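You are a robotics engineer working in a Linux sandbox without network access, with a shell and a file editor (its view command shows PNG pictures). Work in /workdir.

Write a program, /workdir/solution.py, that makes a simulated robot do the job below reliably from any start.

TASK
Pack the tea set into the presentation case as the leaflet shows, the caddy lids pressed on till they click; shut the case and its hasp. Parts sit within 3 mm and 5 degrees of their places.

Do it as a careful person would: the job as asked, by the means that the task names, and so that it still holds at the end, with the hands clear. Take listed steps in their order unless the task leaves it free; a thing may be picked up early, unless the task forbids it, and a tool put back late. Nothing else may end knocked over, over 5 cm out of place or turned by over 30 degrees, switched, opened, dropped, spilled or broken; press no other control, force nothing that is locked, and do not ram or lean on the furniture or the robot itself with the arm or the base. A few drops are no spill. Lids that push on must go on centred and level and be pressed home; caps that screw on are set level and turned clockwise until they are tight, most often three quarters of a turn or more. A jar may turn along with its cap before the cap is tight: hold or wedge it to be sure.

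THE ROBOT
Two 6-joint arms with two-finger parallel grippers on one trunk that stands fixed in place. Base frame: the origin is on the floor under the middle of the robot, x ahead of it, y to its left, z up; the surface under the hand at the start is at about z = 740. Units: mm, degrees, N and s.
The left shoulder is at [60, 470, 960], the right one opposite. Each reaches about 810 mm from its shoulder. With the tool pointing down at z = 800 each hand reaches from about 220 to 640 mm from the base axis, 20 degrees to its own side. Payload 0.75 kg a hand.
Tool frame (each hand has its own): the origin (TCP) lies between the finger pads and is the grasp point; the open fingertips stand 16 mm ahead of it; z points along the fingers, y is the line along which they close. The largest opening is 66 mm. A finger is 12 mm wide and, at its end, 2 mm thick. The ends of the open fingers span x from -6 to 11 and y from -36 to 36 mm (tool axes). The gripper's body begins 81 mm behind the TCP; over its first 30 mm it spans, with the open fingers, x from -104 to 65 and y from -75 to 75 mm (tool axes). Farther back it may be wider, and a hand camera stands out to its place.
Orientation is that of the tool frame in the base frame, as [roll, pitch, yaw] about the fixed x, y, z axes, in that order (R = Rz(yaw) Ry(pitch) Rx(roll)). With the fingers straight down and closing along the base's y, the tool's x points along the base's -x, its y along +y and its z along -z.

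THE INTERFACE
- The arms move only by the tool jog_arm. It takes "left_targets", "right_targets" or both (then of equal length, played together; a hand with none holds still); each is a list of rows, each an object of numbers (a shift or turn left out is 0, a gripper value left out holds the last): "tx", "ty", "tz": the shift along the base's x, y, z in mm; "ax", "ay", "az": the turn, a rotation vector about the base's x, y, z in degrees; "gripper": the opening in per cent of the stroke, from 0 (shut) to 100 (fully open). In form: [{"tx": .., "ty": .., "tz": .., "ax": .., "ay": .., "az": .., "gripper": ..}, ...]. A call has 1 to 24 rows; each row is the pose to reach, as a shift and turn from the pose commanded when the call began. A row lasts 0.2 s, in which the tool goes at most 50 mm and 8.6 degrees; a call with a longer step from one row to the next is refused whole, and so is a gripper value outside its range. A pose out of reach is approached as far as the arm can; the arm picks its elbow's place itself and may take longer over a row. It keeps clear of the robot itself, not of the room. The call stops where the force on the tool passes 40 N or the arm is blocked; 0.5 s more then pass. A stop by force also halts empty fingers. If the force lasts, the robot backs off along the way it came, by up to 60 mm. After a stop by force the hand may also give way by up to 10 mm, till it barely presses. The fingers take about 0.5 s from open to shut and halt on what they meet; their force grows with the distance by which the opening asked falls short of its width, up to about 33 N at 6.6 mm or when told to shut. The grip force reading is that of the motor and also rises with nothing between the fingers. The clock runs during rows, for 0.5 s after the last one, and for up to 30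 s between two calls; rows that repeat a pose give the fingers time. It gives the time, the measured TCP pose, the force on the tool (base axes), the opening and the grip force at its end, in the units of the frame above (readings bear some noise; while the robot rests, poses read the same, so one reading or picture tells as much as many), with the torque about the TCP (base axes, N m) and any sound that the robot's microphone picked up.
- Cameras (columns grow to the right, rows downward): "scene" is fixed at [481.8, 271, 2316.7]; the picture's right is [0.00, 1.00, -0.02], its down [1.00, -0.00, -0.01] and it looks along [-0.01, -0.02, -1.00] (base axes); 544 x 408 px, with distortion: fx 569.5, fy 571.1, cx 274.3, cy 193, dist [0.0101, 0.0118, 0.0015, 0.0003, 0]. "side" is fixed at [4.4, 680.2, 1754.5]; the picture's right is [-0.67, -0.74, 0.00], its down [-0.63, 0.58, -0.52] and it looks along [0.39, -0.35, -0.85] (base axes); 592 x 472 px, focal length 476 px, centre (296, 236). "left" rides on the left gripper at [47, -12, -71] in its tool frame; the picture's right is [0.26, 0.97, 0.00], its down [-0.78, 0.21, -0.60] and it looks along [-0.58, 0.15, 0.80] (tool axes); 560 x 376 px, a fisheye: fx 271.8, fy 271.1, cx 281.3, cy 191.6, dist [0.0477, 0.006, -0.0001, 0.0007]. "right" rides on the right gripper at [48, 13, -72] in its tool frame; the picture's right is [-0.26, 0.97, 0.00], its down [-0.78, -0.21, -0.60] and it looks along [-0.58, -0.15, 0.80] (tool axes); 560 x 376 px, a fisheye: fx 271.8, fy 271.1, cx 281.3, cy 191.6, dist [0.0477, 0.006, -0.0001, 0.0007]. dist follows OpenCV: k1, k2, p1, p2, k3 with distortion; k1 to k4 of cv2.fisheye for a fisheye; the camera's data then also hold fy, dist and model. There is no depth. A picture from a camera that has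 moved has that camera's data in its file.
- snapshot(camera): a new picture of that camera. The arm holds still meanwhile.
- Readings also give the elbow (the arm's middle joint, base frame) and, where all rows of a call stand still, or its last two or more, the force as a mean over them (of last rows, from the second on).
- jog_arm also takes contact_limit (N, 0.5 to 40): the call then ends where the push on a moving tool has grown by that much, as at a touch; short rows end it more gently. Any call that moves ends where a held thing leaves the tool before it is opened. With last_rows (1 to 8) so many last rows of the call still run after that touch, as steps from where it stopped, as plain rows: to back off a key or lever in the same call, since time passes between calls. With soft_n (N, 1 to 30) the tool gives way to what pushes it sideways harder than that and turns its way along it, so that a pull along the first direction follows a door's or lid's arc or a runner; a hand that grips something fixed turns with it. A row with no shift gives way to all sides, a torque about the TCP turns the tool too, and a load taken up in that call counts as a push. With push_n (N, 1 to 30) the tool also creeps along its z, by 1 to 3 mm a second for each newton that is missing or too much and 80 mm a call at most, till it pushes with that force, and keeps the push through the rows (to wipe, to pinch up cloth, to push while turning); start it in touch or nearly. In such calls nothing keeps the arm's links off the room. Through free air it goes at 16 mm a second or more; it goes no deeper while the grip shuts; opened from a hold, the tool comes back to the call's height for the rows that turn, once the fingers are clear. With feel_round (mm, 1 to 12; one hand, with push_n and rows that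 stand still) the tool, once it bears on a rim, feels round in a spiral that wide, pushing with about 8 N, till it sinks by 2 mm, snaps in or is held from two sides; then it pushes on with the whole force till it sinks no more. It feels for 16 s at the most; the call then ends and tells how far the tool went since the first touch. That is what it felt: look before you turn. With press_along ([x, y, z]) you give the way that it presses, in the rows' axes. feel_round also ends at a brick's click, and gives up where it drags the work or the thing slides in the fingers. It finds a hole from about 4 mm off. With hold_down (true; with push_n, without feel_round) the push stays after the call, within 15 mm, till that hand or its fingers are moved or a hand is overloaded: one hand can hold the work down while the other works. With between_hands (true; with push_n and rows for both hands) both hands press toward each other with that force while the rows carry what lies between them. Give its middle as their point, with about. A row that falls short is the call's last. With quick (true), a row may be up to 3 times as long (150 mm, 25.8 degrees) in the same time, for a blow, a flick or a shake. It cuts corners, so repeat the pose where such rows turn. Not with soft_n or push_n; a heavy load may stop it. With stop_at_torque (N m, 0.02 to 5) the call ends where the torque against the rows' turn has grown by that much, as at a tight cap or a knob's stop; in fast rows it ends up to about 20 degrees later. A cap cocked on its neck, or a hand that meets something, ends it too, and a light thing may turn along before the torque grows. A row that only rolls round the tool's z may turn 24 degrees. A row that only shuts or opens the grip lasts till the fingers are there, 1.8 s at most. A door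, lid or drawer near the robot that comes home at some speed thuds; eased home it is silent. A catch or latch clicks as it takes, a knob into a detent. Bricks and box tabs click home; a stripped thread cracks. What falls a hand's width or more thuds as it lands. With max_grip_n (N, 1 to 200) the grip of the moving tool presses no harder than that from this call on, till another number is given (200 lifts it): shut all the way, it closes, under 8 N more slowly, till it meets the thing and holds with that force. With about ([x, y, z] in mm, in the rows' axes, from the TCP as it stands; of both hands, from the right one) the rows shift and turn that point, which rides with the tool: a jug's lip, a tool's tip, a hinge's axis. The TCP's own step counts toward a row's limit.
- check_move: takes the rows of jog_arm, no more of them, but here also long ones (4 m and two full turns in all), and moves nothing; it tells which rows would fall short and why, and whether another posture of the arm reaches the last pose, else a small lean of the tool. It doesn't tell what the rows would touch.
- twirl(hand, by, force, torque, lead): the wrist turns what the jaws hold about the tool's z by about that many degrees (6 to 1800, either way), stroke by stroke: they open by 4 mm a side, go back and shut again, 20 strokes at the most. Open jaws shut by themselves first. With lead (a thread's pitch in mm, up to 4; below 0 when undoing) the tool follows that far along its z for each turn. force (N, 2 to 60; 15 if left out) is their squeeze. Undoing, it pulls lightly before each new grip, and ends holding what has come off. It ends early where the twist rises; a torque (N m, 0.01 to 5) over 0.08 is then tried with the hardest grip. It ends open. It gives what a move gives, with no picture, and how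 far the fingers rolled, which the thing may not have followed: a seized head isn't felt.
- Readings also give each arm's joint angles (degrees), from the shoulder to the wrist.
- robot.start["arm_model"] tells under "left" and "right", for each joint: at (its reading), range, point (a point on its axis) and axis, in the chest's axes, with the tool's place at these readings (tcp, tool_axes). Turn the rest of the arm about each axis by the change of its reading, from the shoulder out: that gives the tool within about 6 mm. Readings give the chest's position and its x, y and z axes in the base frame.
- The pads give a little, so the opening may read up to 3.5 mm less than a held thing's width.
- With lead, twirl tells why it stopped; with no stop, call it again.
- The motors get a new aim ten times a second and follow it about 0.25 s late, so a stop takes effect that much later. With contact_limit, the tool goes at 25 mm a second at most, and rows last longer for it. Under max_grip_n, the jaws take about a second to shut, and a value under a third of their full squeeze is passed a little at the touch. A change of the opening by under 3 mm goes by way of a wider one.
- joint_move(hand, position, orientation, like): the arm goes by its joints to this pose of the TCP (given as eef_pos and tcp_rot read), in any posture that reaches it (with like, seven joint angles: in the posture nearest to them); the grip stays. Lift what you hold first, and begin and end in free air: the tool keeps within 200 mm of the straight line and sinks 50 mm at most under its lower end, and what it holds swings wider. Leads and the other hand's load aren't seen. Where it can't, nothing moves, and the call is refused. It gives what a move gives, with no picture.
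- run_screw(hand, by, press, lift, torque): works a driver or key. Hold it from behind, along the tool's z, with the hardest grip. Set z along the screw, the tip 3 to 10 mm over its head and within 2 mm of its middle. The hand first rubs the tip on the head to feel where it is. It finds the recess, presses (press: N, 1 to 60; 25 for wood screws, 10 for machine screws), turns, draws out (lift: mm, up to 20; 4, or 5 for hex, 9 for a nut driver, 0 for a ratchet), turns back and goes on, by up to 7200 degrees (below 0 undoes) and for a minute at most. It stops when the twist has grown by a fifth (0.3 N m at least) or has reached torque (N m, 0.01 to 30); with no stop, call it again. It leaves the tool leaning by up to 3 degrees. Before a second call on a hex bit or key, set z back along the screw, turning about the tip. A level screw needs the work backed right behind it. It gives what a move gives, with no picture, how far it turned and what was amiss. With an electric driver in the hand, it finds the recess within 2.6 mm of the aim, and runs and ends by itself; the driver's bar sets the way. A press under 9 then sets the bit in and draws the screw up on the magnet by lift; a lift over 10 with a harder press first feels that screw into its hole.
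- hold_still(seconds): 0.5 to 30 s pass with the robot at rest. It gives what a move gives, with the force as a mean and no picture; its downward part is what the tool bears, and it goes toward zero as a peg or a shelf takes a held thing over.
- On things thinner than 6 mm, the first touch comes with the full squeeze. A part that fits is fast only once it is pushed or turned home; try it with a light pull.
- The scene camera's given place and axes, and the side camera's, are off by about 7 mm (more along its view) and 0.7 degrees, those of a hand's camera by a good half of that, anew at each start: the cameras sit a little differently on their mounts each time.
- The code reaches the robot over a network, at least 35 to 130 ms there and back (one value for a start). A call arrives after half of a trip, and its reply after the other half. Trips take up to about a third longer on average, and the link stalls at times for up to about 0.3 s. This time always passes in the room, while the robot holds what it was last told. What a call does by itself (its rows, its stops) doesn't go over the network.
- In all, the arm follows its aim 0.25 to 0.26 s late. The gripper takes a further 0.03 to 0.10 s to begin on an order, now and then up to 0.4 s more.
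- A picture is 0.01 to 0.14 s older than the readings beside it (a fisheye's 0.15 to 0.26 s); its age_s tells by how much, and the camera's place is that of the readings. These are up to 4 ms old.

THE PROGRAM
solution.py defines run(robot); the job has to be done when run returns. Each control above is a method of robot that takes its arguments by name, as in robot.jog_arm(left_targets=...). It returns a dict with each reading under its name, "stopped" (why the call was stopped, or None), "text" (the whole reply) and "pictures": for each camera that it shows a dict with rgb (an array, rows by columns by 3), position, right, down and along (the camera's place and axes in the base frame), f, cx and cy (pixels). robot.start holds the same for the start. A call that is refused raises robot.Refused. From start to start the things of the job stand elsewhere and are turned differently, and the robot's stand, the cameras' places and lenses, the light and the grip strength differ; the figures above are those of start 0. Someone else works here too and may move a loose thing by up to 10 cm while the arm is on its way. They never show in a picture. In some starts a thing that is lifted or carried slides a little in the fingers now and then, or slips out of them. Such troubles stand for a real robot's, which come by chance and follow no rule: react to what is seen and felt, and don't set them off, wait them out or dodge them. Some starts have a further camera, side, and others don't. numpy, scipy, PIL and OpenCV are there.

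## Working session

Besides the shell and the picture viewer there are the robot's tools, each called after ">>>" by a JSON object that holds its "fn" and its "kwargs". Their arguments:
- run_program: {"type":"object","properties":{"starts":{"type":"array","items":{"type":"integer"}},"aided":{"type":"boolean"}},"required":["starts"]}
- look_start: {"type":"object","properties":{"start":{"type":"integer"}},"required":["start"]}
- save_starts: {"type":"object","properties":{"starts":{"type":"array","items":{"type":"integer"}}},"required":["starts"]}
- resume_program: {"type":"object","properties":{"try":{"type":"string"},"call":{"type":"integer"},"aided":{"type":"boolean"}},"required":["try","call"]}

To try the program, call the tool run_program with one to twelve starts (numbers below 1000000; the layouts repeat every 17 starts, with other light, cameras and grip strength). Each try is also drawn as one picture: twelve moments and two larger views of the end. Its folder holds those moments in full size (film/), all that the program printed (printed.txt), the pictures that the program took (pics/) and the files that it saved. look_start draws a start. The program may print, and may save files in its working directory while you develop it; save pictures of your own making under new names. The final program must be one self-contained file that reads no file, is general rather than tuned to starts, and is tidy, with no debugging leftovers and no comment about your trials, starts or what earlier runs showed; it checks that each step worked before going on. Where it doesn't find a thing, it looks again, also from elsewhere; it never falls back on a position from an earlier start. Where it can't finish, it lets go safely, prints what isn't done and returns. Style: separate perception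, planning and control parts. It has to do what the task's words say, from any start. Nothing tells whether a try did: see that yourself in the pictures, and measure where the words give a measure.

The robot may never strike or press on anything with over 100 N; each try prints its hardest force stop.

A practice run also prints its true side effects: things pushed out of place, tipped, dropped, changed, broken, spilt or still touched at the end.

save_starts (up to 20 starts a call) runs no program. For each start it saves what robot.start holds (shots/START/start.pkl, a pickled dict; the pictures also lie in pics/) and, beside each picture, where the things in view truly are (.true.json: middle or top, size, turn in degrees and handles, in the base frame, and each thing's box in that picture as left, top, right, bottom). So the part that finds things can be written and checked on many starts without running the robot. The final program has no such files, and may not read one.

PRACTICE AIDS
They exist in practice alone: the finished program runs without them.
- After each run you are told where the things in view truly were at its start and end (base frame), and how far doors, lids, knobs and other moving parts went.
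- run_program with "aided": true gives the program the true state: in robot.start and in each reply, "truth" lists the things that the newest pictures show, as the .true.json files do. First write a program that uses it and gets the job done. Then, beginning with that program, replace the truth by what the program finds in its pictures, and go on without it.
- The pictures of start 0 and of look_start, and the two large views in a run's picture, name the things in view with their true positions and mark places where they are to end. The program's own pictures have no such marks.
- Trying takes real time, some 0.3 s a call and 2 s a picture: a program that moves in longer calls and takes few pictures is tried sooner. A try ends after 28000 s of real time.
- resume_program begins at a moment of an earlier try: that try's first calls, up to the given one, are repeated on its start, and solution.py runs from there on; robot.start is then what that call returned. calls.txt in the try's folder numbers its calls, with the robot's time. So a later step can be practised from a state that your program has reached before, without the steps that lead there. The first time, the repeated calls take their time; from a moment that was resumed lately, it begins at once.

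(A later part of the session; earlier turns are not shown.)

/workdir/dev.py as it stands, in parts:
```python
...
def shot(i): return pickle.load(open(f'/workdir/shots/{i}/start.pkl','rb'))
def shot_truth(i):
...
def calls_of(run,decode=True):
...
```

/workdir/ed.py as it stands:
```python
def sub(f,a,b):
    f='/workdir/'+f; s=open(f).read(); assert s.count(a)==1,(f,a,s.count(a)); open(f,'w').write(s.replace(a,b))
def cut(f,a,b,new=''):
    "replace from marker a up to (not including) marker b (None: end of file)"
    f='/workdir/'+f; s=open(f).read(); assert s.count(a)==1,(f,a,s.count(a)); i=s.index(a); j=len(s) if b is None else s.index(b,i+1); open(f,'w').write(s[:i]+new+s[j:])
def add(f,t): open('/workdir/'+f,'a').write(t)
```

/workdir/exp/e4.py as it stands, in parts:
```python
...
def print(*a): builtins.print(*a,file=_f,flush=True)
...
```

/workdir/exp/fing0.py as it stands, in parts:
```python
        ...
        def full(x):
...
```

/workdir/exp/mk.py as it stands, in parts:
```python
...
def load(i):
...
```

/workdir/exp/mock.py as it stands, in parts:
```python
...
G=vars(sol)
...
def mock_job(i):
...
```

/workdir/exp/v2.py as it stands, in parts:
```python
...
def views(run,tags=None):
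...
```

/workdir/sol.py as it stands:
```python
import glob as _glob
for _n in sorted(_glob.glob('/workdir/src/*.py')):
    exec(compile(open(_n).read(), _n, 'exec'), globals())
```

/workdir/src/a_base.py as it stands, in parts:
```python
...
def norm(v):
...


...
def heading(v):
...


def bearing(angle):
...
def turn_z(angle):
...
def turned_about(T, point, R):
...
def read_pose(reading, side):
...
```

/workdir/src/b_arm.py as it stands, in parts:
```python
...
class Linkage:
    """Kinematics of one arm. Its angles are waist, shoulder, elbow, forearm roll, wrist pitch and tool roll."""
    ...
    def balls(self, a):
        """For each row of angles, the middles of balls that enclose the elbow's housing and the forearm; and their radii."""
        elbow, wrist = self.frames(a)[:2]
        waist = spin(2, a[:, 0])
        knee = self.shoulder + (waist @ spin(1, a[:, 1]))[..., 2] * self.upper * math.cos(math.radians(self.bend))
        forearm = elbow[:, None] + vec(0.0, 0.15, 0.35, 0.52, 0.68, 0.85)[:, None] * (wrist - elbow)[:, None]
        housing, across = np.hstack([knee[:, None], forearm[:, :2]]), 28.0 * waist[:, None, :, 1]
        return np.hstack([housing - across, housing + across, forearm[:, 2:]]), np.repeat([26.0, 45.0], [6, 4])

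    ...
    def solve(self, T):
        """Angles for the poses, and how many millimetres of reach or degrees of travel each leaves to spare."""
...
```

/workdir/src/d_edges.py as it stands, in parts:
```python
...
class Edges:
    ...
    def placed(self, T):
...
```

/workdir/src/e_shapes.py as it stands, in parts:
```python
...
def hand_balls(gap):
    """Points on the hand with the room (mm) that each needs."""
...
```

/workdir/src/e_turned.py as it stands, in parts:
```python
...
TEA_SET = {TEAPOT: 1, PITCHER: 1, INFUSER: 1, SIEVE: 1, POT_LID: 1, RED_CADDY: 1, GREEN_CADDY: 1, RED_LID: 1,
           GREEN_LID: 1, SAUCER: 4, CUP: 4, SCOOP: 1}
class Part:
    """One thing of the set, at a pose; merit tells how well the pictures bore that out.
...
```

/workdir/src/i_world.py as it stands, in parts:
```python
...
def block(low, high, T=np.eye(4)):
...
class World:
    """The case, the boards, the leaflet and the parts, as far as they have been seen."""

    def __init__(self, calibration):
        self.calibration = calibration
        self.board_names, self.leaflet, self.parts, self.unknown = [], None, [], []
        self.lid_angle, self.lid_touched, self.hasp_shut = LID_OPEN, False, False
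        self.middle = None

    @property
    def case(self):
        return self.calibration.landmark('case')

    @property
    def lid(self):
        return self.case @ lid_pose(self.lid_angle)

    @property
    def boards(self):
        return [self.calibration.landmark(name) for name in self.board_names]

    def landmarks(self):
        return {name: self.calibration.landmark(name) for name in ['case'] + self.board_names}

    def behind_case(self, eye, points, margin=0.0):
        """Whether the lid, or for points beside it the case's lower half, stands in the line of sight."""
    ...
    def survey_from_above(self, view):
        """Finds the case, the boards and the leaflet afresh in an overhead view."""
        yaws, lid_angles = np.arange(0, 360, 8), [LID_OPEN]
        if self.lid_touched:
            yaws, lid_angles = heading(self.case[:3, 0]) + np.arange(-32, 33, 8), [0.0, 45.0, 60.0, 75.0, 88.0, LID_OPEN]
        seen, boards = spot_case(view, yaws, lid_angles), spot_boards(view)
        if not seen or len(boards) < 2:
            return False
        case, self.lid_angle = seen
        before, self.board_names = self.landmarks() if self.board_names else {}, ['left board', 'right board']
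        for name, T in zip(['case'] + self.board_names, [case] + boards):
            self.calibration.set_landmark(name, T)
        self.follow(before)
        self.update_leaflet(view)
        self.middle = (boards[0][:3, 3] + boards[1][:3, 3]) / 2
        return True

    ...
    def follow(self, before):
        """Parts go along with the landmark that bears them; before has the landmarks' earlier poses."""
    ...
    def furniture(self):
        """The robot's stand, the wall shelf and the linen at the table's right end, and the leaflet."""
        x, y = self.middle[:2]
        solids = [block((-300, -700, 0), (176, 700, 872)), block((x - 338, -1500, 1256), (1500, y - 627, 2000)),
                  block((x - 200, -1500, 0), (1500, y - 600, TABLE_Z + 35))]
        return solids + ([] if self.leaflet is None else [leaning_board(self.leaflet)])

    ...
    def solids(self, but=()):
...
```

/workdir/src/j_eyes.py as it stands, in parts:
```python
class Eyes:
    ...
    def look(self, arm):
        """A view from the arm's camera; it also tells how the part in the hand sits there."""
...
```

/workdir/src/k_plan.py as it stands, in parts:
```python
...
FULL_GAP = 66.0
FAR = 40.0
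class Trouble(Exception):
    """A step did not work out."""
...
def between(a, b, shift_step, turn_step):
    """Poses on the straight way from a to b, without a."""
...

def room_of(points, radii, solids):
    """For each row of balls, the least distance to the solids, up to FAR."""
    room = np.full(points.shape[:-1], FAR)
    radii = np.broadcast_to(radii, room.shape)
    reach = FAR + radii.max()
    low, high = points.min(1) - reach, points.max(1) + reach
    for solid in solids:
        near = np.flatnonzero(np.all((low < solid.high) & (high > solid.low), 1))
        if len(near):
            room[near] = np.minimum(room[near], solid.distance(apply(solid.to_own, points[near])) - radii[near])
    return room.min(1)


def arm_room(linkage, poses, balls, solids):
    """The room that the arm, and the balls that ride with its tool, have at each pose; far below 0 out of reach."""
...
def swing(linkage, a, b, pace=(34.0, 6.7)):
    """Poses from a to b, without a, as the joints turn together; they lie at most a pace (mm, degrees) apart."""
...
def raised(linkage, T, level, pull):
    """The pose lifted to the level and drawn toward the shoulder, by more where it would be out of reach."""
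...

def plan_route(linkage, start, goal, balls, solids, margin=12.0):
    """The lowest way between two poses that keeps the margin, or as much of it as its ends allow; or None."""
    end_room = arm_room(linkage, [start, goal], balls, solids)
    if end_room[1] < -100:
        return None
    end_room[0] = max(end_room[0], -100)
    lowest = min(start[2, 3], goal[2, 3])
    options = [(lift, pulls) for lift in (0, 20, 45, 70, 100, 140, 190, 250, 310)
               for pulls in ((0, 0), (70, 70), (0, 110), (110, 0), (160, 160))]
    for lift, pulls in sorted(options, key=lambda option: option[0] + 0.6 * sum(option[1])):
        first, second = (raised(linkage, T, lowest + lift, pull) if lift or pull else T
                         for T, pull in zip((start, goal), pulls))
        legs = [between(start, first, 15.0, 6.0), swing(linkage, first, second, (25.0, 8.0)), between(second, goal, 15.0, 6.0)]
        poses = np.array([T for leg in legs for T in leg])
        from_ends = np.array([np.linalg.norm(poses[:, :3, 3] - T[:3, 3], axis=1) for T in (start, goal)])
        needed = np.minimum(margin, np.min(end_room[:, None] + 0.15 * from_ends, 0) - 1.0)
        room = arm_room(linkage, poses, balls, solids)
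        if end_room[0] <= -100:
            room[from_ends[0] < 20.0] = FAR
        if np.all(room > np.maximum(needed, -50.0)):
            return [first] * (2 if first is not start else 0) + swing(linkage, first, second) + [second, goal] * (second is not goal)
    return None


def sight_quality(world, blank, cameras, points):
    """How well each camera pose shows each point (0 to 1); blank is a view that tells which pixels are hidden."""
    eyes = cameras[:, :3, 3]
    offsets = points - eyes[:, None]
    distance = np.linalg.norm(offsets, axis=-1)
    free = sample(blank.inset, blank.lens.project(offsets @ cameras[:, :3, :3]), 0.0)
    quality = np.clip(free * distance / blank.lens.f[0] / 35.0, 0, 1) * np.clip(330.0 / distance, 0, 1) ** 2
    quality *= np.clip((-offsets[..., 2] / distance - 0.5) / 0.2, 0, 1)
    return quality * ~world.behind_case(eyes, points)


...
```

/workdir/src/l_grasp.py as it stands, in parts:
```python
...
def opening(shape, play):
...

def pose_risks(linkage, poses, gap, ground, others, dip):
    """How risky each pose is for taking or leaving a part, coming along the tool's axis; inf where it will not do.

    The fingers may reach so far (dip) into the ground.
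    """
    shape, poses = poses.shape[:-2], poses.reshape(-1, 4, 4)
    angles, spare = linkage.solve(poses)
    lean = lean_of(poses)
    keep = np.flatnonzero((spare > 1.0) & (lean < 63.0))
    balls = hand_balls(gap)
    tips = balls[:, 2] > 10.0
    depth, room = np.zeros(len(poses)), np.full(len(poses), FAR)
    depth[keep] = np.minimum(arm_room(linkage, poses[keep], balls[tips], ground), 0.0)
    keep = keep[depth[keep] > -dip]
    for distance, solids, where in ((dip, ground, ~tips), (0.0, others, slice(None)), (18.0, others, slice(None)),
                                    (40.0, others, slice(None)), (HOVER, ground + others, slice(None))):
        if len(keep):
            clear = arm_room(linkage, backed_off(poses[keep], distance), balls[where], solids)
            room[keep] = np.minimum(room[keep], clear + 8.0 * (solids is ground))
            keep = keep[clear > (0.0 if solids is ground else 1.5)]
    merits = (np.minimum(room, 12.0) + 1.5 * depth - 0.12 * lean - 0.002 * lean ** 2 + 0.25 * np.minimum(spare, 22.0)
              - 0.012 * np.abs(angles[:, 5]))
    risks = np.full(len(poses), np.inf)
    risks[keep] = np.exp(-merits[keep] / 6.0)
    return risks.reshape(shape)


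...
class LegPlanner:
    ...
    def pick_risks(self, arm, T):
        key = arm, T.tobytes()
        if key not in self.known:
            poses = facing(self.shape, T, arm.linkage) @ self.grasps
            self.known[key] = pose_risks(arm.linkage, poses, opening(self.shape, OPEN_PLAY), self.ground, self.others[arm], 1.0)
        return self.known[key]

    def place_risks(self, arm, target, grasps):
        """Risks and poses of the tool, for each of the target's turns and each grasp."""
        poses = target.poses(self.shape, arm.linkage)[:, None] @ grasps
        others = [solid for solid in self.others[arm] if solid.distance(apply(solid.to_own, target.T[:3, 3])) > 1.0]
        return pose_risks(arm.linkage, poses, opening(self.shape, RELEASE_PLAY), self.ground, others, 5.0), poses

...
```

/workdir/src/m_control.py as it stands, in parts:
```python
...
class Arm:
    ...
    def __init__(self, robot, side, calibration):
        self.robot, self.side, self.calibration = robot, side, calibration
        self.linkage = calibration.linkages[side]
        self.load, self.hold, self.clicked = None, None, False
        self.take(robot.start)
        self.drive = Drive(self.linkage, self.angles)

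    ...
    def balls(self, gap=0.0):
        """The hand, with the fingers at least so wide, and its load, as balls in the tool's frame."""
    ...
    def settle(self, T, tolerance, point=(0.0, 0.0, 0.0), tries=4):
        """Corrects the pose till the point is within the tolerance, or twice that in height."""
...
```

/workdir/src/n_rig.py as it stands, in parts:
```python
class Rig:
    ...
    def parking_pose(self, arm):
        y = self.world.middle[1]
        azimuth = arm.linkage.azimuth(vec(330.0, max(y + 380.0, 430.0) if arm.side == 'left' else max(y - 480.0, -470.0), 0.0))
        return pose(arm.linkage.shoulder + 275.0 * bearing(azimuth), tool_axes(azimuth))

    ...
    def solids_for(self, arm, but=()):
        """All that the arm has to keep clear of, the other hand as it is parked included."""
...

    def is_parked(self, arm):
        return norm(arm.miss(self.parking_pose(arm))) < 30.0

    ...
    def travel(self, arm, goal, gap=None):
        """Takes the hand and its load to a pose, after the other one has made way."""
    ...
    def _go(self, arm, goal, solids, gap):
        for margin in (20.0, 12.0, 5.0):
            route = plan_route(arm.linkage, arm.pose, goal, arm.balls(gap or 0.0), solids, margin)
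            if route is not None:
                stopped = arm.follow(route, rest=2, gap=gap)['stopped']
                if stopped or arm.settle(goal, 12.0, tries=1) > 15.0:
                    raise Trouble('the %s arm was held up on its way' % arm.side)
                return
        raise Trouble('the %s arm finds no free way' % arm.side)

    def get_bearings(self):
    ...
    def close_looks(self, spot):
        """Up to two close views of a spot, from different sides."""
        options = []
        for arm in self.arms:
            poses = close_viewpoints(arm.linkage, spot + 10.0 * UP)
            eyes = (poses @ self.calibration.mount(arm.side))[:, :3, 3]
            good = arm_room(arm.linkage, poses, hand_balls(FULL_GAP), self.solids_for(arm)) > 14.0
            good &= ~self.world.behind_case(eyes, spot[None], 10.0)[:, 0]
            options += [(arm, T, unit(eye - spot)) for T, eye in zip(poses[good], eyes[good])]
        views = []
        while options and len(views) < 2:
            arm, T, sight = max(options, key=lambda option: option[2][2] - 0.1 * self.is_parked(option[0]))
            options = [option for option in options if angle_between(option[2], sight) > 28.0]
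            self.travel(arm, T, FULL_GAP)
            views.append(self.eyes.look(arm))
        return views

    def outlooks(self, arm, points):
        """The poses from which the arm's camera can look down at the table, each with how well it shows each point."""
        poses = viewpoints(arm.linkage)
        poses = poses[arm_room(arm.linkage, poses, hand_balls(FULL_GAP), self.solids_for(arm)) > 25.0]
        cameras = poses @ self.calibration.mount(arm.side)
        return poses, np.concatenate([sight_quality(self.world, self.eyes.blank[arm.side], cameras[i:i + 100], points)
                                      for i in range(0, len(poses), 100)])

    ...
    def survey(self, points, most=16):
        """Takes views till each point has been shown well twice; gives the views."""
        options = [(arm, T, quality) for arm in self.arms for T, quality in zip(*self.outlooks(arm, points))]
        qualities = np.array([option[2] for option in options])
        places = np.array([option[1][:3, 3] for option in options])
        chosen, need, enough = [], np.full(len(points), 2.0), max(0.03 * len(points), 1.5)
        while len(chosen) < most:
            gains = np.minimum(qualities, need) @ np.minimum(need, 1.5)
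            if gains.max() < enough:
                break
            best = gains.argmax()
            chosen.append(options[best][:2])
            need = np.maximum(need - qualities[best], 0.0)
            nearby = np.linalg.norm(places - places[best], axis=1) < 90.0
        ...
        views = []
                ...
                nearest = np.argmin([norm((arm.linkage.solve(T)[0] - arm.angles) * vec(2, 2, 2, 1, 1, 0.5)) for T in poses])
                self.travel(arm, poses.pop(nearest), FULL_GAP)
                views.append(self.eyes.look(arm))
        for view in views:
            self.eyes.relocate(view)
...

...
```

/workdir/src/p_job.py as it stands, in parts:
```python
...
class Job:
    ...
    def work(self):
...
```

```bash
cd /workdir; cat > /tmp/e.py <<'E'
from ed import *
cut('src/k_plan.py','def plan_route(','def sight_quality(','''def detours(linkage, start, goal):
    """The corners of ways between two poses, the lowest and straightest first.

    The last ones swing inward before the arm stretches or folds, which takes the elbow round things at its side.
    """
    def swung(T, azimuth):
        return turned_about(T, linkage.shoulder, turn_z(azimuth - linkage.azimuth(T[:3, 3])))

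    lowest, inward = min(start[2, 3], goal[2, 3]), -np.sign(linkage.shoulder[1])
    options = [(lift, pulls) for lift in (0, 20, 45, 70, 100, 140, 190, 250, 310)
               for pulls in ((0, 0), (70, 70), (0, 110), (110, 0), (160, 160))]
    options.sort(key=lambda option: option[0] + 0.6 * sum(option[1]))
    for swerve in (None, 0.0, 15.0, 30.0, 45.0):
        for lift, pulls in options:
            ends = [raised(linkage, T, lowest + lift, pull) if lift or pull else T for T, pull in zip((start, goal), pulls)]
            if swerve is None:
                yield ends
            elif not any(pulls):
                azimuth = inward * (max(inward * linkage.azimuth(T[:3, 3]) for T in ends) + swerve)
                yield [ends[0], swung(ends[0], azimuth), swung(ends[1], azimuth), ends[1]]


def plan_route(linkage, start, goal, balls, solids, margin):
    """The lowest way between two poses that keeps the margin, or as much of it as its ends allow; or None."""
    end_room = arm_room(linkage, [start, goal], balls, solids)
    if end_room[1] < -100:
        return None
    end_room[0] = max(end_room[0], -100)
    for corners in detours(linkage, start, goal):
        first, last, pairs = corners[0], corners[-1], list(zip(corners, corners[1:]))
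        poses = np.array(between(start, first, 15.0, 6.0) + [T for pair in pairs for T in swing(linkage, *pair, (25.0, 8.0))]
                         + between(last, goal, 15.0, 6.0))
        from_ends = np.array([np.linalg.norm(poses[:, :3, 3] - T[:3, 3], axis=1) for T in (start, goal)])
        needed = np.minimum(margin, np.min(end_room[:, None] + 0.15 * from_ends, 0) - 1.0)
        room = arm_room(linkage, poses, balls, solids)
        if end_room[0] <= -100:
            room[from_ends[0] < 20.0] = FAR
        if np.all(room > np.maximum(needed, -50.0)):
            swings = [T for pair in pairs for T in swing(linkage, *pair) + [pair[1]] * (pair[1] is not goal)]
            return [first] * (2 if first is not start else 0) + swings + [goal] * (last is not goal)
    return None


''')
sub('src/i_world.py','''        self.middle = None
''','')
sub('src/i_world.py','''        self.middle = (boards[0][:3, 3] + boards[1][:3, 3]) / 2
''','')
sub('src/i_world.py','''    def landmarks(self):''','''    @property
    def middle(self):
        """The point between the boards, by which the table and what surrounds it are placed."""
        return np.mean([T[:3, 3] for T in self.boards], 0)

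    def landmarks(self):''')
sub('src/m_control.py','''        self.load, self.hold, self.clicked = None, None, False
''','''        self.load, self.hold, self.clicked = None, None, False
        self.shunned = []  # poses to which it has failed to get
''')
sub('src/n_rig.py','''        for margin in (20.0, 12.0, 5.0):
            route = plan_route(arm.linkage, arm.pose, goal, arm.balls(gap or 0.0), solids, margin)
            if route is not None:
                stopped = arm.follow(route, rest=2, gap=gap)['stopped']
                if stopped or arm.settle(goal, 12.0, tries=1) > 15.0:
                    raise Trouble('the %s arm was held up on its way' % arm.side)
                return
        raise Trouble('the %s arm finds no free way' % arm.side)
''','''        routes = (plan_route(arm.linkage, arm.pose, goal, arm.balls(gap or 0.0), solids, margin) for margin in (20.0, 12.0, 5.0))
        route = next(filter(None, routes), None)
        if not route or arm.follow(route, rest=2, gap=gap)['stopped'] or arm.settle(goal, 12.0, tries=1) > 15.0:
            arm.shunned.append(goal)
            raise Trouble('the %s arm %s' % (arm.side, 'was held up on its way' if route else 'finds no free way'))
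''')
sub('src/l_grasp.py','''def pose_risks(linkage, poses, gap, ground, others, dip):''','''def pose_risks(arm, poses, gap, ground, others, dip):''')
sub('src/l_grasp.py','''    shape, poses = poses.shape[:-2], poses.reshape(-1, 4, 4)
''','''    linkage, shape, poses = arm.linkage, poses.shape[:-2], poses.reshape(-1, 4, 4)
''')
sub('src/l_grasp.py','''    risks = np.full(len(poses), np.inf)
''','''    for T in arm.shunned:
        merits -= 10.0 * are_alike(poses, T)
    risks = np.full(len(poses), np.inf)
''')
sub('src/l_grasp.py','pose_risks(arm.linkage, poses, opening(self.shape, OPEN','pose_risks(arm, poses, opening(self.shape, OPEN')
sub('src/l_grasp.py','pose_risks(arm.linkage, poses, opening(self.shape, RELEASE','pose_risks(arm, poses, opening(self.shape, RELEASE')
sub('src/k_plan.py','''def room_of(points''','''def are_alike(poses, T):
    """Which of the poses lie within a hand's width and some 25 degrees of T."""
    return (np.linalg.norm(poses[:, :3, 3] - T[:3, 3], axis=1) < 100.0) & (np.sum(poses[:, :3, :3] * T[:3, :3], (1, 2)) > 2.8)


def room_of(points''')
E
./py /tmp/e.py; grep -n "pose_risks\|plan_route\|\.middle = " src/*.py exp/mock.py exp/mk.py exp/ck.py; cat src/l_haul.py src/l_shut.py
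```

```text
src/e_turned.py:26:        self.middle = vec(0, 0, self.height / 2)
src/k_plan.py:104:def plan_route(linkage, start, goal, balls, solids, margin):
src/l_grasp.py:43:def pose_risks(arm, poses, gap, ground, others, dip):
src/l_grasp.py:119:            self.known[key] = pose_risks(arm, poses, opening(self.shape, OPEN_PLAY), self.ground, self.others[arm], 1.0)
src/l_grasp.py:126:        return pose_risks(arm, poses, opening(self.shape, RELEASE_PLAY), self.ground, others, 5.0), poses
src/l_haul.py:112:                worst = np.maximum(worst, pose_risks(arm.linkage, T @ grasps, width + OPEN_PLAY, [base], others, 10.0))
src/n_rig.py:46:        routes = (plan_route(arm.linkage, arm.pose, goal, arm.balls(gap or 0.0), solids, margin) for margin in (20.0, 12.0, 5.0))

# ======================================================================
# Planning: sliding the case round till it faces the robot, where the hands reach all of it
# ======================================================================

FACING_YAW, HANDY_X = -90.0, (462.0, 478.0, 494.0)
PINCH_DEPTH = 5.5


def is_handy(world):
    x, y = world.case[:2, 3]
    return (abs(wrap(heading(world.case[:3, 0]) - FACING_YAW)) < 7.0 and HANDY_X[0] - 20.0 < x < HANDY_X[-1] + 10.0
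            and abs(y - world.middle[1]) < 45.0)


def stranded(rig, case):
    """The parts that the case, at that pose, would keep the hands from."""
    parts = rig.world.parts
    return [part for part in parts if case_clearance(case, part.middle[None])[0] < 130.0
            and not LegPlanner(rig, part, parts, case).can_take()]


def case_clearance(ways, points):
    """The distances of the points from the open case, for each of an array of its poses."""
    own = (points - ways[..., None, :3, 3]) @ ways[..., :3, :3]
    return np.minimum(box_distance(own, *CASE_BOX), box_distance(apply(inverse(lid_pose(LID_OPEN)), own), *LID_BOX))


def cheapest_way(world, stations, costs, detour):
    """Of the case's ways through four stations (x, y, yaw) each, the cheapest; and the parts that are in its way.

    detour is what it costs to move a part.
    """
    ways = table_poses(np.concatenate([np.linspace(stations[:, i], stations[:, i + 1], count, axis=1)
                                       for i, count in enumerate((6, 15, 6))], 1))
    y = world.middle[1]

    def shortfall(rooms, margin):
        return np.maximum(np.minimum(margin, rooms[0, 0] - 2.0) - rooms.min(1), 0.0)

    for T in world.boards:
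        edges = apply(T, board_outline(UP).point) * vec(1, 1, 0) + UP * (TABLE_Z + CASE_TOP / 2)
        costs += (shortfall(case_clearance(ways, edges[np.abs(edges[:, 1] - y) < 290.0]).min(-1), 6.0) / 7.0) ** 2
    if world.leaflet is not None:
        corners = np.vstack([box_points(*CASE_BOX, 3), apply(lid_pose(LID_OPEN), box_points(*LID_BOX, 3))])
        corners = corners @ np.swapaxes(ways[..., :3, :3], -1, -2) + ways[..., None, :3, 3]
        costs += shortfall(leaning_board(world.leaflet).distance(corners).min(-1), 10.0) / 2.0
    blocked = {}
    for part in world.parts:
        if not part.place and abs(part.middle[1] - y) < 360.0:
            points = np.vstack(part.hulls())
            blocked[part] = shortfall(case_clearance(ways, points[::len(points) // 24 | 1]).min(-1), 14.0) > 0.0
            costs += detour * blocked[part]
    best = costs.argmin()
    corners = table_poses(stations[best])
    way = [corners[0]] + [T for a, b in zip(corners, corners[1:]) if norm(difference(a, b)) > 1.0
                          for T in between(a, b, 16.0, 6.0)]
    return np.array(way), [part for part in blocked if blocked[part][best]]


def way_round(world):
    """The way by which the case slides to a free spot, turns there and slides on; and the parts that are in it."""
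    now = np.r_[world.case[:2, 3], heading(world.case[:3, 0])]
    yaw, y = now[2] + wrap(FACING_YAW - now[2]), world.middle[1]
    pivots = [now[:2]] + [(x, y + side) for x in range(446, 600, 16) for side in range(-60, 61, 10)]
    stations = np.array([[now, [*pivot, now[2]], [*pivot, yaw], [x, y, yaw]] for pivot in pivots for x in HANDY_X])
    costs = (np.linalg.norm(np.diff(stations[..., :2], axis=1), axis=-1).sum(1) / 120.0
             + np.maximum(stations[:, 1, 0] - 520.0, 0.0) / 30.0 + np.abs(stations[:, 3, 0] - 470.0) / 25.0)
    return cheapest_way(world, stations, costs, 1.5)


def way_aside(world, part):
    """A free way by which the case slides away from a part."""
    now = np.r_[world.case[:2, 3], heading(world.case[:3, 0])]
    ends = now + disc(80.0, 10.0)
    ends = ends[(ends[:, 0] > HANDY_X[0] - 18.0) & (ends[:, 0] < max(now[0], 560.0))]
    costs = -case_clearance(table_poses(ends), part.middle[None])[:, 0] / 10.0
    return cheapest_way(world, np.stack([now + 0 * ends, ends, ends, ends], 1), costs, 100.0)[0]


def case_pinches():
    """The widths and the tool's poses at which the fingers hold the case between a saucer's well and an outer wall."""
    tip = pose(-vec(PAD_X, 0.0, 16.0))
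    for outward, numbers in ((-90, (1, 2, 3, 4)), (180, (1,)), (0, (4,))):
        out, grasps = bearing(outward), []
        for number in numbers:
            x, y, radius, _ = WELLS['saucer %d' % number]
            inner = vec(x, y, INSERT_TOP - PINCH_DEPTH) + radius * out
            width = np.abs(out[:2]) @ CASE_HALF - inner @ out
            grasps += [pose(inner + out * width / 2, tool_axes(outward + side, lean)) @ tip
                       for side in (90, -90) for lean in range(-40, 41, 10)]
        yield width, np.array(grasps)


class Haul:
    """One pull at the case: the arm, its grasp and the poses through which the case goes."""

    def __init__(self, merit, arm, width, grasp, way):
        self.merit, self.arm, self.width, self.grasp, self.way = merit, arm, width, grasp, way


def plan_haul(rig, way):
    """The pull that safely takes the case farthest along the way."""
    world, hauls = rig.world, []
    fixed = world.furniture() + world.part_solids()
    for arm in rig.arms:
        for width, grasps in case_pinches():
            worst, rolls = np.zeros(len(grasps)), arm.linkage.solve(way[0] @ grasps)[0][:, 5]
            for step, T in enumerate(way):
                base, lid = world.case_solids(T)
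                others = fixed + [lid, rig.parked_hand(rig.other(arm))]
                worst = np.maximum(worst, pose_risks(arm.linkage, T @ grasps, width + OPEN_PLAY, [base], others, 10.0))
                rolls, before = arm.linkage.solve(T @ grasps)[0][:, 5], rolls
                worst[np.abs(rolls - before) > 60.0] = np.inf
                if not np.isfinite(worst.min()):
                    break
                if step:
                    merit = step / (len(way) - 1) + 0.3 * (step == len(way) - 1) - 0.05 * worst.min() - 0.35 * (width < 40.0)
                    hauls.append(Haul(merit, arm, width, grasps[worst.argmin()], way[1:step + 1]))
    if not hauls:
        raise Trouble('no way is found to take hold of the case')
    return max(hauls, key=lambda haul: haul.merit)


# ======================================================================
# Planning: leading the lid home by its hasp, and pushing the hasp down. Poses are in the case's frame.
# ======================================================================

HASP_PINCH, HASP_PUSH = HASP_HINGE - vec(0.0, 26.0, 0.0), HASP_HINGE - vec(0.0, 35.0, -2.0)
HASP_OPENING = 48.0


def lid_sweep(lid_angle, first_lean, last_lean, skew):
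    """The tool's poses while it pinches the hasp's edges and leads the lid down, slowly at the end."""
    angles = np.r_[np.arange(lid_angle, 10.0, -3.5), np.linspace(10.0, 0.0, 21)]
    return np.array([pose(apply(lid_pose(angle), HASP_PINCH),
                          tool_axes(90.0 + skew * share ** 2, last_lean + share * (first_lean - last_lean)))
                     for angle, share in zip(angles, angles / LID_OPEN)]) @ pose(-vec(PAD_X, 0.0, 4.0))


def hasp_sweep(lean, skew):
    """The tool's poses while its shut fingertips push the hasp round, from well above it."""
    return np.array([pose(apply(hasp_pose(0.0, angle), HASP_PUSH), tool_axes(90.0 + skew, lean))
                     for angle in np.r_[-25:75:5, 75:91:2.5]]) @ pose(-vec(1.0, 0.0, 16.0))


def plan_sweep(rig, sweeps, gap):
    """The arm and the sweep, of some with their costs, that leave it the most reach and room."""
    world, plans = rig.world, []
    for arm in rig.arms:
        solids = world.furniture() + world.part_solids([part for part in world.parts if part.place]) + [
            world.grounds()[0], rig.parked_hand(rig.other(arm))]
        for sweep, cost in sweeps:
            poses = world.case @ np.vstack([[sweep[0] @ pose(-35.0 * UP)], sweep])
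            angles, spare = arm.linkage.solve(poses)
            if spare.min() > 1.0 and np.abs(np.diff(angles, axis=0)).max() < 25.0:
                room = arm_room(arm.linkage, poses, hand_balls(gap), solids).min()
                plans += [(min(spare.min(), 20.0) + min(room, 12.0) - cost, arm, sweep)] * bool(room > 3.0)
    if not plans:
        raise Trouble('it is out of reach')
    return max(plans, key=lambda plan: plan[0])[1:]


def plan_lid(rig):
    return plan_sweep(rig, [(lid_sweep(rig.world.lid_angle, first, last, skew), 0.7 * abs(skew) + 0.1 * abs(last - 40))
                            for first in range(50, 101, 10) for last in (30, 40, 50) for skew in range(-24, 25, 8)], HASP_OPENING)


def plan_hasp(rig):
    return plan_sweep(rig, [(hasp_sweep(lean, skew), 0.4 * abs(skew) + 0.3 * abs(lean - 42))
                            for lean in (34, 42, 50) for skew in range(-24, 25, 8)], 0.0)


def hasp_viewpoint(rig, arm):
    """A pose of the tool from which its camera looks down along the front of the shut case."""
    poses = rig.world.case @ np.array([pose([0.0, -128.0, 118.0], tool_axes(90.0 + skew, lean))
                                       for lean in (0, 8, 16) for skew in (0, -20, 20, -40, 40)])
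    return poses[np.argmax(arm_room(arm.linkage, poses, hand_balls(FULL_GAP), rig.solids_for(arm)) > 8.0)]
```

```bash
cd /workdir; cat > /tmp/e.py <<'E'
from ed import *
sub('src/l_haul.py','pose_risks(arm.linkage, T @ grasps','pose_risks(arm, T @ grasps')
sub('src/n_rig.py','''    def is_parked(self, arm):''','''    def admits(self, arm, poses, room):
        """Which of the poses leave so much room to the arm with its hand open, and are like none that it has failed at."""
        good = arm_room(arm.linkage, poses, hand_balls(FULL_GAP), self.solids_for(arm)) > room
        for T in arm.shunned:
            good &= ~are_alike(poses, T)
        return good

    def is_parked(self, arm):''')
sub('src/n_rig.py','''            good = arm_room(arm.linkage, poses, hand_balls(FULL_GAP), self.solids_for(arm)) > 14.0
            good &= ~self.world.behind_case(eyes, spot[None], 10.0)[:, 0]
''','''            good = self.admits(arm, poses, 14.0) & ~self.world.behind_case(eyes, spot[None], 10.0)[:, 0]
''')
sub('src/n_rig.py','''poses = poses[arm_room(arm.linkage, poses, hand_balls(FULL_GAP), self.solids_for(arm)) > 25.0]''','''poses = poses[self.admits(arm, poses, 25.0)]''')
sub('src/l_shut.py','''np.argmax(arm_room(arm.linkage, poses, hand_balls(FULL_GAP), rig.solids_for(arm)) > 8.0)''','''np.argmax(rig.admits(arm, poses, 8.0))''')
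E
./py /tmp/e.py; (timeout 550 ./py exp/mock.py 15 5 > /tmp/m1.txt 2>&1 &  timeout 550 ./py exp/mock.py 0 10 > /tmp/m2.txt 2>&1; wait); cut -c1-100 /tmp/m1.txt | head -70; cat /tmp/m2.txt | cut -c1-100 | grep -v "risk 0.*final" | head -40
```

```text
===== 15 [623.48 217.54] [506.91 220.18]
 way [(623.0, 218.0, -19), (568.0, 213.0, -19), (526.0, 210.0, -25), (526.0, 210.0, -49), (526.0, 21
 way [(623.0, 218.0, -19), (568.0, 213.0, -19), (526.0, 210.0, -25), (526.0, 210.0, -49), (526.0, 21
 way [(623.0, 218.0, -19), (568.0, 213.0, -19), (526.0, 210.0, -25), (526.0, 210.0, -49), (526.0, 21
 way [(623.0, 218.0, -19), (568.0, 213.0, -19), (526.0, 210.0, -25), (526.0, 210.0, -49), (526.0, 21
 haul left 48.300000000000004 [-108.    -78.85] lean 0 23 1.29
 leg teapot left risk 0.46 lean 0 tilt 0 final
 leg pitcher left risk 0.18 lean 0 tilt 0 final
 leg infuser left risk 0.19 lean 0 tilt 0 final
 leg sieve left risk 0.37 lean 20 tilt 0 final
 leg teapot lid left risk 0.43 lean 20 tilt 0 final
 leg red caddy left risk 0.19 lean 0 tilt 0 final
 leg green caddy left risk 0.25 lean 10 tilt 0 final
 leg red lid left risk 0.25 lean 10 tilt 0 final
 leg green lid left risk 0.32 lean 10 tilt 0 final
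 leg saucer 1 left risk 0.18 lean 0 tilt 0 final
 leg saucer 2 left risk 0.25 lean 0 tilt 0 final
 leg saucer 3 right risk 0.97 lean 30 tilt 0 [402.91 -11.82 748.  ]
 leg saucer 3 left risk 0.30 lean 0 tilt 0 final
 leg saucer 4 left risk 0.18 lean 0 tilt 0 final
 leg cup 1 left risk 0.16 lean 0 tilt 0 final
 leg cup 2 right risk 1.41 lean 45 tilt 0 [330.91  48.18 740.  ]
 leg cup 2 left risk 0.20 lean 0 tilt 0 final
 leg cup 3 right risk 0.64 lean 10 tilt 0 [378.91 -11.82 748.  ]
 leg cup 3 left risk 0.22 lean 0 tilt 0 final
 leg cup 4 right risk 0.86 lean 30 tilt 0 final
 leg scoop right risk 1.21 lean 5 tilt 5 [434.91 -11.82 748.  ]
 leg scoop left risk 0.76 lean 10 tilt 0 final
 lid left lean 50 40
 hasp left lean 34
calls 448 cpu 60
===== 0 [502.77 179.29] [466.65 167.94]
 way [(503.0, 179.0, -10), (478.0, 168.0, -21), (478.0, 168.0, -44), (478.0, 168.0, -67), (478.0, 16
 way [(503.0, 179.0, -10), (478.0, 168.0, -21), (478.0, 168.0, -44), (478.0, 168.0, -67), (478.0, 16
turning the case toward the robot: the right arm finds no free way
!! the right arm finds no free way
 way [(503.0, 179.0, -10), (478.0, 168.0, -21), (478.0, 168.0, -44), (478.0, 168.0, -67), (478.0, 16
 haul left 48.300000000000004 [-34.   -78.85] lean 0 5 1.29
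 way [(453.0, 219.0, -10), (478.0, 168.0, -10), (478.0, 168.0, -33), (478.0, 168.0, -56), (478.0, 16
 way [(453.0, 219.0, -10), (478.0, 168.0, -10), (478.0, 168.0, -33), (478.0, 168.0, -56), (478.0, 16
 haul left 48.300000000000004 [-34.   -78.85] lean 0 18 1.29
 leg infuser left risk 0.73 lean 8 tilt 92 [312.57 123.83 757.04]
 leg saucer 3 right risk 0.60 lean 0 tilt 0 [290.65  19.94 740.  ]
packing the saucer 3: the right arm finds no free way
!! the right arm finds no free way
 leg saucer 3 right risk 0.64 lean 0 tilt 0 [290.65  19.94 740.  ]
packing the saucer 3: the right arm finds no free way
!! the right arm finds no free way
 leg saucer 3 right risk 0.65 lean 0 tilt 0 [290.65  19.94 740.  ]
packing the saucer 3: the right arm finds no free way
!! the right arm finds no free way
 leg saucer 3 right risk 0.65 lean 0 tilt 0 [290.65  19.94 740.  ]
packing the saucer 3: the right arm finds no free way
!! the right arm finds no free way
 leg saucer 3 right risk 0.65 lean 0 tilt 0 [290.65  19.94 740.  ]
packing the saucer 3: the right arm finds no free way
!! the right arm finds no free way
 leg saucer 3 right risk 0.65 lean 0 tilt 0 [290.65  19.94 740.  ]
packing the saucer 3: the right arm finds no free way
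!! the right arm finds no free way
 leg saucer 3 right risk 0.65 lean 0 tilt 0 [290.65  19.94 740.  ]
packing the saucer 3: the right arm finds no free way
!! the right arm finds no free way
 leg saucer 3 right risk 0.79 lean 20 tilt 0 [290.65  19.94 740.  ]
packing the saucer 3: the right arm finds no free way
!! the right arm finds no free way
 leg saucer 3 right risk 0.88 lean 0 tilt 0 [290.65  19.94 740.  ]
packing the saucer 3: the right arm finds no free way
!! the right arm finds no free way
 leg saucer 3 right risk 0.90 lean 0 tilt 0 [290.65  19.94 740.  ]
packing the saucer 3: the right arm finds no free way
```

```bash
cd /workdir; cat > exp/el.py <<'E'
from mk import *
mid={}
for i in range(17):
    D=pickle.load(open(f'/workdir/exp/sv{i}.pkl','rb')); W=D['world']; S={s.name:s for s in TEA_SET}
    P=[Part(S[n],T,1.0) for n,T in pickle.load(open(f'/workdir/exp/parts{i}.pkl','rb'))]
    tr=np.array([t['centre'] for t in shot_truth(i)],float); d=[]
    for p in P:
        k=np.linalg.norm(tr[:,:2]-p.middle[:2],axis=1).argmin()
        if norm(tr[k,:2]-p.middle[:2])<30: d.append(tr[k,:2]-p.middle[:2])
    mid[i]=W.middle[:2]+np.median(d,0); print(i,W.__dict__['middle'][:2],W.middle[:2].round(),mid[i].round(), [round(heading(b[:3,0]),1) for b in W.boards])
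for r in sorted(glob.glob('/workdir/runs/*_start*')):
    s=int(r.split('start')[1])%17
    if mid[s][1]<100 or not os.path.exists(r+'/calls.pkl'): continue
    x,y=mid[s]; L=None; out=[]
    shelves=[[block((x - a, -1500, z), (1500, y - b, 2000))] for a,b,z in ((332,635,1260),(332,660,1260),(310,660,1260),(310,660,1275))]
    for n,k,o in calls_of(os.path.basename(r),False):
        if n=='start': L=Linkage(shot(s),'right')
        if 'right_elbow' in o:
            a=L.solve(read_pose(o,'right'))[0]
            out.append((*[round(room_of(*L.balls(a[None]),sh)[0]) for sh in shelves],'B' if o.get('stopped') else ''))
    print(r[-11:],sorted(set(out))[:5],[o for o in out if o[-1]])
E
./py exp/el.py; grep -h "go right" runs/005_start0/log.txt runs/00[56]_start5/log.txt | grep -B1 blocked | cut -c1-220
```

```text
0 [462. 140.] [467. 168.] [459. 173.] [-0.3, -0.1]
1 [444.  34.] [447.  61.] [447.  61.] [-1.3, 0.3]
2 [464.  70.] [467.  67.] [455.  65.] [2.2, -0.0]
3 [504.  10.] [513.  21.] [508.  21.] [0.3, 0.2]
4 [506.  12.] [506.  18.] [505.  18.] [-0.1, 0.9]
5 [452. 130.] [461. 124.] [460. 124.] [0.2, 3.0]
6 [504. 122.] [504. 136.] [507. 131.] [-0.4, 0.3]
7 [462.  32.] [459.  23.] [458.  20.] [0.4, 0.4]
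8 [466.  12.] [460.  24.] [457.  20.] [0.1, 0.3]
9 [472. -30.] [448. -21.] [454. -24.] [-0.2, 0.3]
10 [458.  80.] [466.  74.] [461.  71.] [0.4, 0.1]
11 [468.  66.] [460.  69.] [456.  71.] [0.1, 0.1]
12 [502. -26.] [508. -32.] [507. -33.] [1.5, 0.1]
13 [466.  68.] [447.  64.] [453.  63.] [0.2, 4.0]
14 [456. -26.] [462. -28.] [459. -30.] [0.5, 0.5]
15 [498. 226.] [507. 220.] [507. 222.] [-4.1, -1.6]
16 [ 458. -148.] [ 453. -150.] [ 454. -143.] [2.0, -4.8]
/011_start0 [(-16, -8, 6, 13, ''), (-15, -8, 6, 13, ''), (-15, -8, 7, 14, ''), (-14, -8, 7, 14, ''), (-14, -8, 8, 14, '')] []
/012_start5 [(12, 36, 40, 40, ''), (12, 37, 40, 40, ''), (13, 37, 40, 40, ''), (21, 40, 40, 40, ''), (32, 40, 40, 40, '')] []
/012_start6 [(23, 40, 40, 40, ''), (36, 40, 40, 40, ''), (37, 40, 40, 40, ''), (40, 40, 40, 40, '')] []
013_start15 [(-4, -2, 16, 23, ''), (-4, -2, 16, 24, ''), (-3, -2, 17, 24, ''), (0, 0, 19, 26, ''), (16, 26, 26, 38, '')] []
/017_start0 [(-15, -6, 6, 14, ''), (-15, -5, 5, 13, ''), (-15, -5, 6, 13, ''), (-15, -5, 6, 14, ''), (-15, -5, 7, 14, '')] []
/017_start6 [(35, 40, 40, 40, ''), (36, 40, 40, 40, ''), (37, 40, 40, 40, ''), (38, 40, 40, 40, ''), (39, 40, 40, 40, '')] []
/019_start6 [(38, 40, 40, 40, ''), (39, 40, 40, 40, '')] []
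/020_start6 [(38, 40, 40, 40, ''), (39, 40, 40, 40, '')] []
/021_start6 [(12, 35, 40, 40, ''), (12, 36, 40, 40, ''), (16, 39, 40, 40, ''), (27, 40, 40, 40, ''), (35, 40, 40, 40, '')] [(39, 40, 40, 40, 'B')]
/025_start0 [(-16, -5, 5, 13, ''), (-16, -5, 6, 13, ''), (-16, -4, 5, 12, ''), (-16, -4, 5, 13, ''), (-15, -5, 3, 11, '')] [(-15, -5, 3, 11, 'B'), (-13, 4, 9, 17, 'B')]
go right [ 300. -600. 1060.] 6.0 stopped in row 14 (right hand): the arm was blocked (forearm on something outside); the commanded pose is now the measured one err [ 10.9 126.5  -6.5   0.7   0.6   1.6] F [-0.1, 0.6, 0.0]
--
go right [317. -32. 960.] 87.3 None err [ 27.3  63.7 -38.1   2.3  -4.4  -7.2] F [0.6, 1.2, -4.7] gap 65.9 0.1 {'stops so far': 1}
go right [ 300. -600. 1060.] 91.1 stopped in row 15 (right hand): the arm was blocked; the commanded pose is now the measured one err [ 26.4 112.8 -31.1   2.3  -6.8  -4.2] F [1.7, -0.4, 1.3] gap 65.9 0.0 {'the right fore
go right [ 300. -600. 1060.] 5.9 stopped in row 12 (right hand): the arm was blocked (hand on something outside); the commanded pose is now the measured one err [ 4.9 79.6  2.5  1.5 -0.2 12.1] F [-3.1, 3.8, -0.7] gap 65.
--
go right [ 300. -600. 1060.] 85.7 None err [-2.6 86.1 -1.8  3.2 -2.7 18.1] F [-6.9, 7.5, -8.1] gap 65.9 0.0 {'the right wrist leant on something, up to 15 N': '', 'hardest press of base, trunk or arm so far': '57 N', 'st
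go right [ 300. -600. 1060.] 6.0 stopped in row 12 (right hand): the arm was blocked (hand on something outside); the commanded pose is now the measured one err [ 3.  78.3  1.2  1.4 -0.1  9.2] F [-6.2, 7.4, -4.1] gap 65.
```

```bash
cd /workdir; cat > exp/t9.py <<'E'
import sys; sys.argv+=['haul']
from mock import *
orig=G['plan_route']
def pr(linkage,start,goal,balls,solids,margin):
    r=orig(linkage,start,goal,balls,solids,margin)
    if r is None and margin<6:
        end_room = arm_room(linkage, [start, goal], balls, solids); print('ends',start[:3,3],goal[:3,3],end_room,linkage.solve(np.array([start,goal]))[0])
        res=[]
        for corners in detours(linkage,start,goal):
            first, last, pairs = corners[0], corners[-1], list(zip(corners, corners[1:]))
            poses = np.array(between(start, first, 15.0, 6.0) + [T for pair in pairs for T in swing(linkage, *pair, (25.0, 8.0))]+ between(last, goal, 15.0, 6.0))
            from_ends = np.array([np.linalg.norm(poses[:, :3, 3] - T[:3, 3], axis=1) for T in (start, goal)])
            needed = np.minimum(margin, np.min(end_room[:, None] + 0.15 * from_ends, 0) - 1.0)
            room = arm_room(linkage, poses, balls, solids); k=(room-needed).argmin()
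            who=np.argmin([arm_room(linkage,poses[k],balls,[s])[0] for s in solids])
            res.append((round((room-needed)[k],1),len(corners),k,len(poses),poses[k,:3,3].round().tolist(),who,first[2,3].round(),linkage.solve(poses[k])[0].round().tolist()))
        for x in sorted(res,reverse=True)[:6]: print(x)
        for x in sorted([x for x in res if x[1]==4],reverse=True)[:6]: print(x)
        raise SystemExit
    return r
G['plan_route']=pr
job,m=mock_job(int(sys.argv[1])); job.work()
E
./py exp/t9.py 0 | cut -c1-220 | sed 's/np.float64//g; s/np.int64//g'
```

```text
 way [(503.0, 179.0, -10), (478.0, 168.0, -21), (478.0, 168.0, -44), (478.0, 168.0, -67), (478.0, 168.0, -90)] ['sieve', 'cup']
 way [(503.0, 179.0, -10), (478.0, 168.0, -21), (478.0, 168.0, -44), (478.0, 168.0, -67), (478.0, 168.0, -90)] ['cup']
ends [ 302.17 -333.27  962.39] [591.54 -32.22 825.37] [-4.84 40.  ] [[ 29.44 -11.71 121.93   0.01  70.03  -0.66]
 [ 39.47  53.97  58.46  -0.    25.56   0.  ]]
((-8.9), 4, (3), 61, [259.0, -275.0, 965.0], (5), (965.0), [44.0, -12.0, 122.0, 0.0, 71.0, -1.0])
((-8.9), 4, (3), 51, [258.0, -275.0, 965.0], (5), (965.0), [44.0, -12.0, 122.0, 0.0, 71.0, -1.0])
((-9.2), 4, (12), 41, [320.0, -106.0, 984.0], (5), (965.0), [54.0, 9.0, 95.0, 0.0, 62.0, -0.0])
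((-9.5), 4, (8), 33, [264.0, -184.0, 958.0], (5), (962.0), [54.0, -2.0, 112.0, 0.0, 63.0, -1.0])
((-9.5), 4, (3), 58, [259.0, -275.0, 962.0], (5), (962.0), [44.0, -12.0, 122.0, 0.0, 70.0, -1.0])
((-9.5), 4, (3), 56, [259.0, -275.0, 962.0], (5), (962.0), [44.0, -12.0, 122.0, 0.0, 70.0, -1.0])
((-8.9), 4, (3), 61, [259.0, -275.0, 965.0], (5), (965.0), [44.0, -12.0, 122.0, 0.0, 71.0, -1.0])
((-8.9), 4, (3), 51, [258.0, -275.0, 965.0], (5), (965.0), [44.0, -12.0, 122.0, 0.0, 71.0, -1.0])
((-9.2), 4, (12), 41, [320.0, -106.0, 984.0], (5), (965.0), [54.0, 9.0, 95.0, 0.0, 62.0, -0.0])
((-9.5), 4, (8), 33, [264.0, -184.0, 958.0], (5), (962.0), [54.0, -2.0, 112.0, 0.0, 63.0, -1.0])
((-9.5), 4, (3), 58, [259.0, -275.0, 962.0], (5), (962.0), [44.0, -12.0, 122.0, 0.0, 70.0, -1.0])
((-9.5), 4, (3), 56, [259.0, -275.0, 962.0], (5), (962.0), [44.0, -12.0, 122.0, 0.0, 70.0, -1.0])
```

```bash
cd /workdir; cat > /tmp/e.py <<'E'
from ed import *
sub('src/i_world.py','block((x - 338, -1500, 1256), (1500, y - 627, 2000))','block((x - 325, -1500, 1257), (1500, y - 649, 2000))')
sub('src/b_arm.py','np.repeat([26.0, 45.0], [6, 4])','np.repeat([26.0, 34.0, 45.0], [6, 2, 2])')
sub('src/n_rig.py','275.0 * bearing(azimuth)','265.0 * bearing(azimuth)')
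sub('src/n_rig.py','''                self.travel(arm, poses.pop(nearest), FULL_GAP)
                views.append(self.eyes.look(arm))
''','''                T = poses.pop(nearest)
                if self.admits(arm, T[None], 12.0)[0]:
                    self.travel(arm, T, FULL_GAP)
                    views.append(self.eyes.look(arm))
''')
E
./py /tmp/e.py; cat > exp/t8.py <<'E'
from mock import *
for i in (0,15,5,6,16):
    job,m=mock_job(i); rig=job.rig
    for a in rig.arms:
        T=rig.parking_pose(a); print(i,a.side,T[:3,3].round(),a.linkage.solve(T),arm_room(a.linkage,T,hand_balls(66),job.world.solids()))
print(a.linkage.limits)
E
./py exp/t8.py;  (timeout 550 ./py exp/mock.py 15 5 > /tmp/m1.txt 2>&1 &  timeout 550 ./py exp/mock.py 0 10 > /tmp/m2.txt 2>&1; wait); cat /tmp/m1.txt /tmp/m2.txt | cut -c1-100 | grep -v "risk 0.*final" | grep -v '^ way' | head -60
```

```text
0 left [315. 543. 960.] (array([ 16.1 , -14.19, 124.81,   0.  ,  69.38,   0.  ]), np.float64(63.377367392109576)) [40.]
0 right [ 289. -336.  960.] (array([ 30.33, -14.19, 124.81,   0.  ,  69.37,   0.  ]), np.float64(63.37477136711193)) [19.42]
15 left [299. 585. 960.] (array([ 25.74, -14.2 , 124.82,   0.  ,  69.38,   0.  ]), np.float64(63.37796830355674)) [40.]
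15 right [ 269. -307.  960.] (array([ 37.9 , -14.18, 124.81,   0.  ,  69.37,  -0.  ]), np.float64(63.36926694585833)) [29.54]
5 left [323. 503. 960.] (array([  7.13, -14.18, 124.82,   0.  ,  69.36,  -0.  ]), np.float64(63.359027628581686)) [40.]
5 right [ 304. -367.  960.] (array([ 22.85, -14.18, 124.79,   0.  ,  69.4 ,  -0.  ]), np.float64(63.395938977064546)) [31.28]
6 left [321. 515. 960.] (array([  9.69, -14.17, 124.82,   0.  ,  69.35,  -0.  ]), np.float64(63.34902656348832)) [40.]
6 right [ 300. -358.  960.] (array([ 25.03, -14.2 , 124.81,   0.  ,  69.38,   0.  ]), np.float64(63.38420091940593)) [40.]
16 left [322. 431. 960.] (array([ -8.43, -14.18, 124.81,   0.  ,  69.37,  -0.  ]), np.float64(63.370639701412145)) [40.]
16 right [ 325. -470.  960.] (array([  0.  , -14.18, 124.81,   0.  ,  69.37,   0.  ]), np.float64(63.36700303781977)) [40.]
[[-175.  175.]
 [-104.   70.]
 [   2.  178.]
 [-175.  175.]
 [-105.  126.]
 [-175.  175.]]
===== 15 [623.48 217.54] [506.91 220.18]
 haul left 48.300000000000004 [-108.    -78.85] lean 0 23 1.29
 leg saucer 3 right risk 0.97 lean 30 tilt 0 [402.91 -11.82 748.  ]
 leg cup 2 right risk 1.41 lean 45 tilt 0 [330.91  48.18 740.  ]
 leg cup 3 right risk 0.64 lean 10 tilt 0 [378.91 -11.82 748.  ]
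 leg scoop right risk 1.19 lean 5 tilt 5 [434.91 -11.82 748.  ]
 lid left lean 50 40
 hasp left lean 34
calls 445 cpu 57
===== 0 [502.77 179.29] [466.65 167.94]
 haul left 48.300000000000004 [-34.   -78.85] lean 0 16 1.29
 leg infuser left risk 0.73 lean 8 tilt 92 [312.57 123.83 757.04]
 leg saucer 3 right risk 0.60 lean 0 tilt 0 [290.65  19.94 740.  ]
 leg cup 1 right risk 0.56 lean 0 tilt 0 [290.65   7.94 740.  ]
 leg cup 2 right risk 0.61 lean 10 tilt 0 [290.65   7.94 740.  ]
 leg cup 3 right risk 0.56 lean 0 tilt 0 [290.65   7.94 740.  ]
 leg scoop right risk 0.80 lean 0 tilt 0 [290.65  79.94 740.  ]
 lid left lean 50 40
 hasp left lean 42
calls 454 cpu 110
===== 10 [504.69  71.1 ] [465.66  73.64]
 haul left 48.300000000000004 [-34.   -78.85] lean 0 3 1.29
 leg red caddy left risk 1.03 lean 0 tilt 0 [305.66 153.64 740.  ]
 leg green caddy left risk 0.79 lean 0 tilt 0 [289.66 -50.36 740.  ]
 leg green lid left risk 0.81 lean 0 tilt 0 [289.66 -50.36 740.  ]
 leg saucer 2 right risk 0.57 lean 0 tilt 0 [289.66  -2.36 740.  ]
 leg cup 1 right risk 0.56 lean 0 tilt 0 [289.66  -2.36 740.  ]
 leg cup 2 right risk 0.90 lean 31 tilt 63 [ 293.14 -113.11  752.11]
 leg scoop right risk 0.75 lean 0 tilt 0 [289.66  -2.36 740.  ]
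 lid left lean 70 40
 hasp left lean 42
calls 433 cpu 86
```

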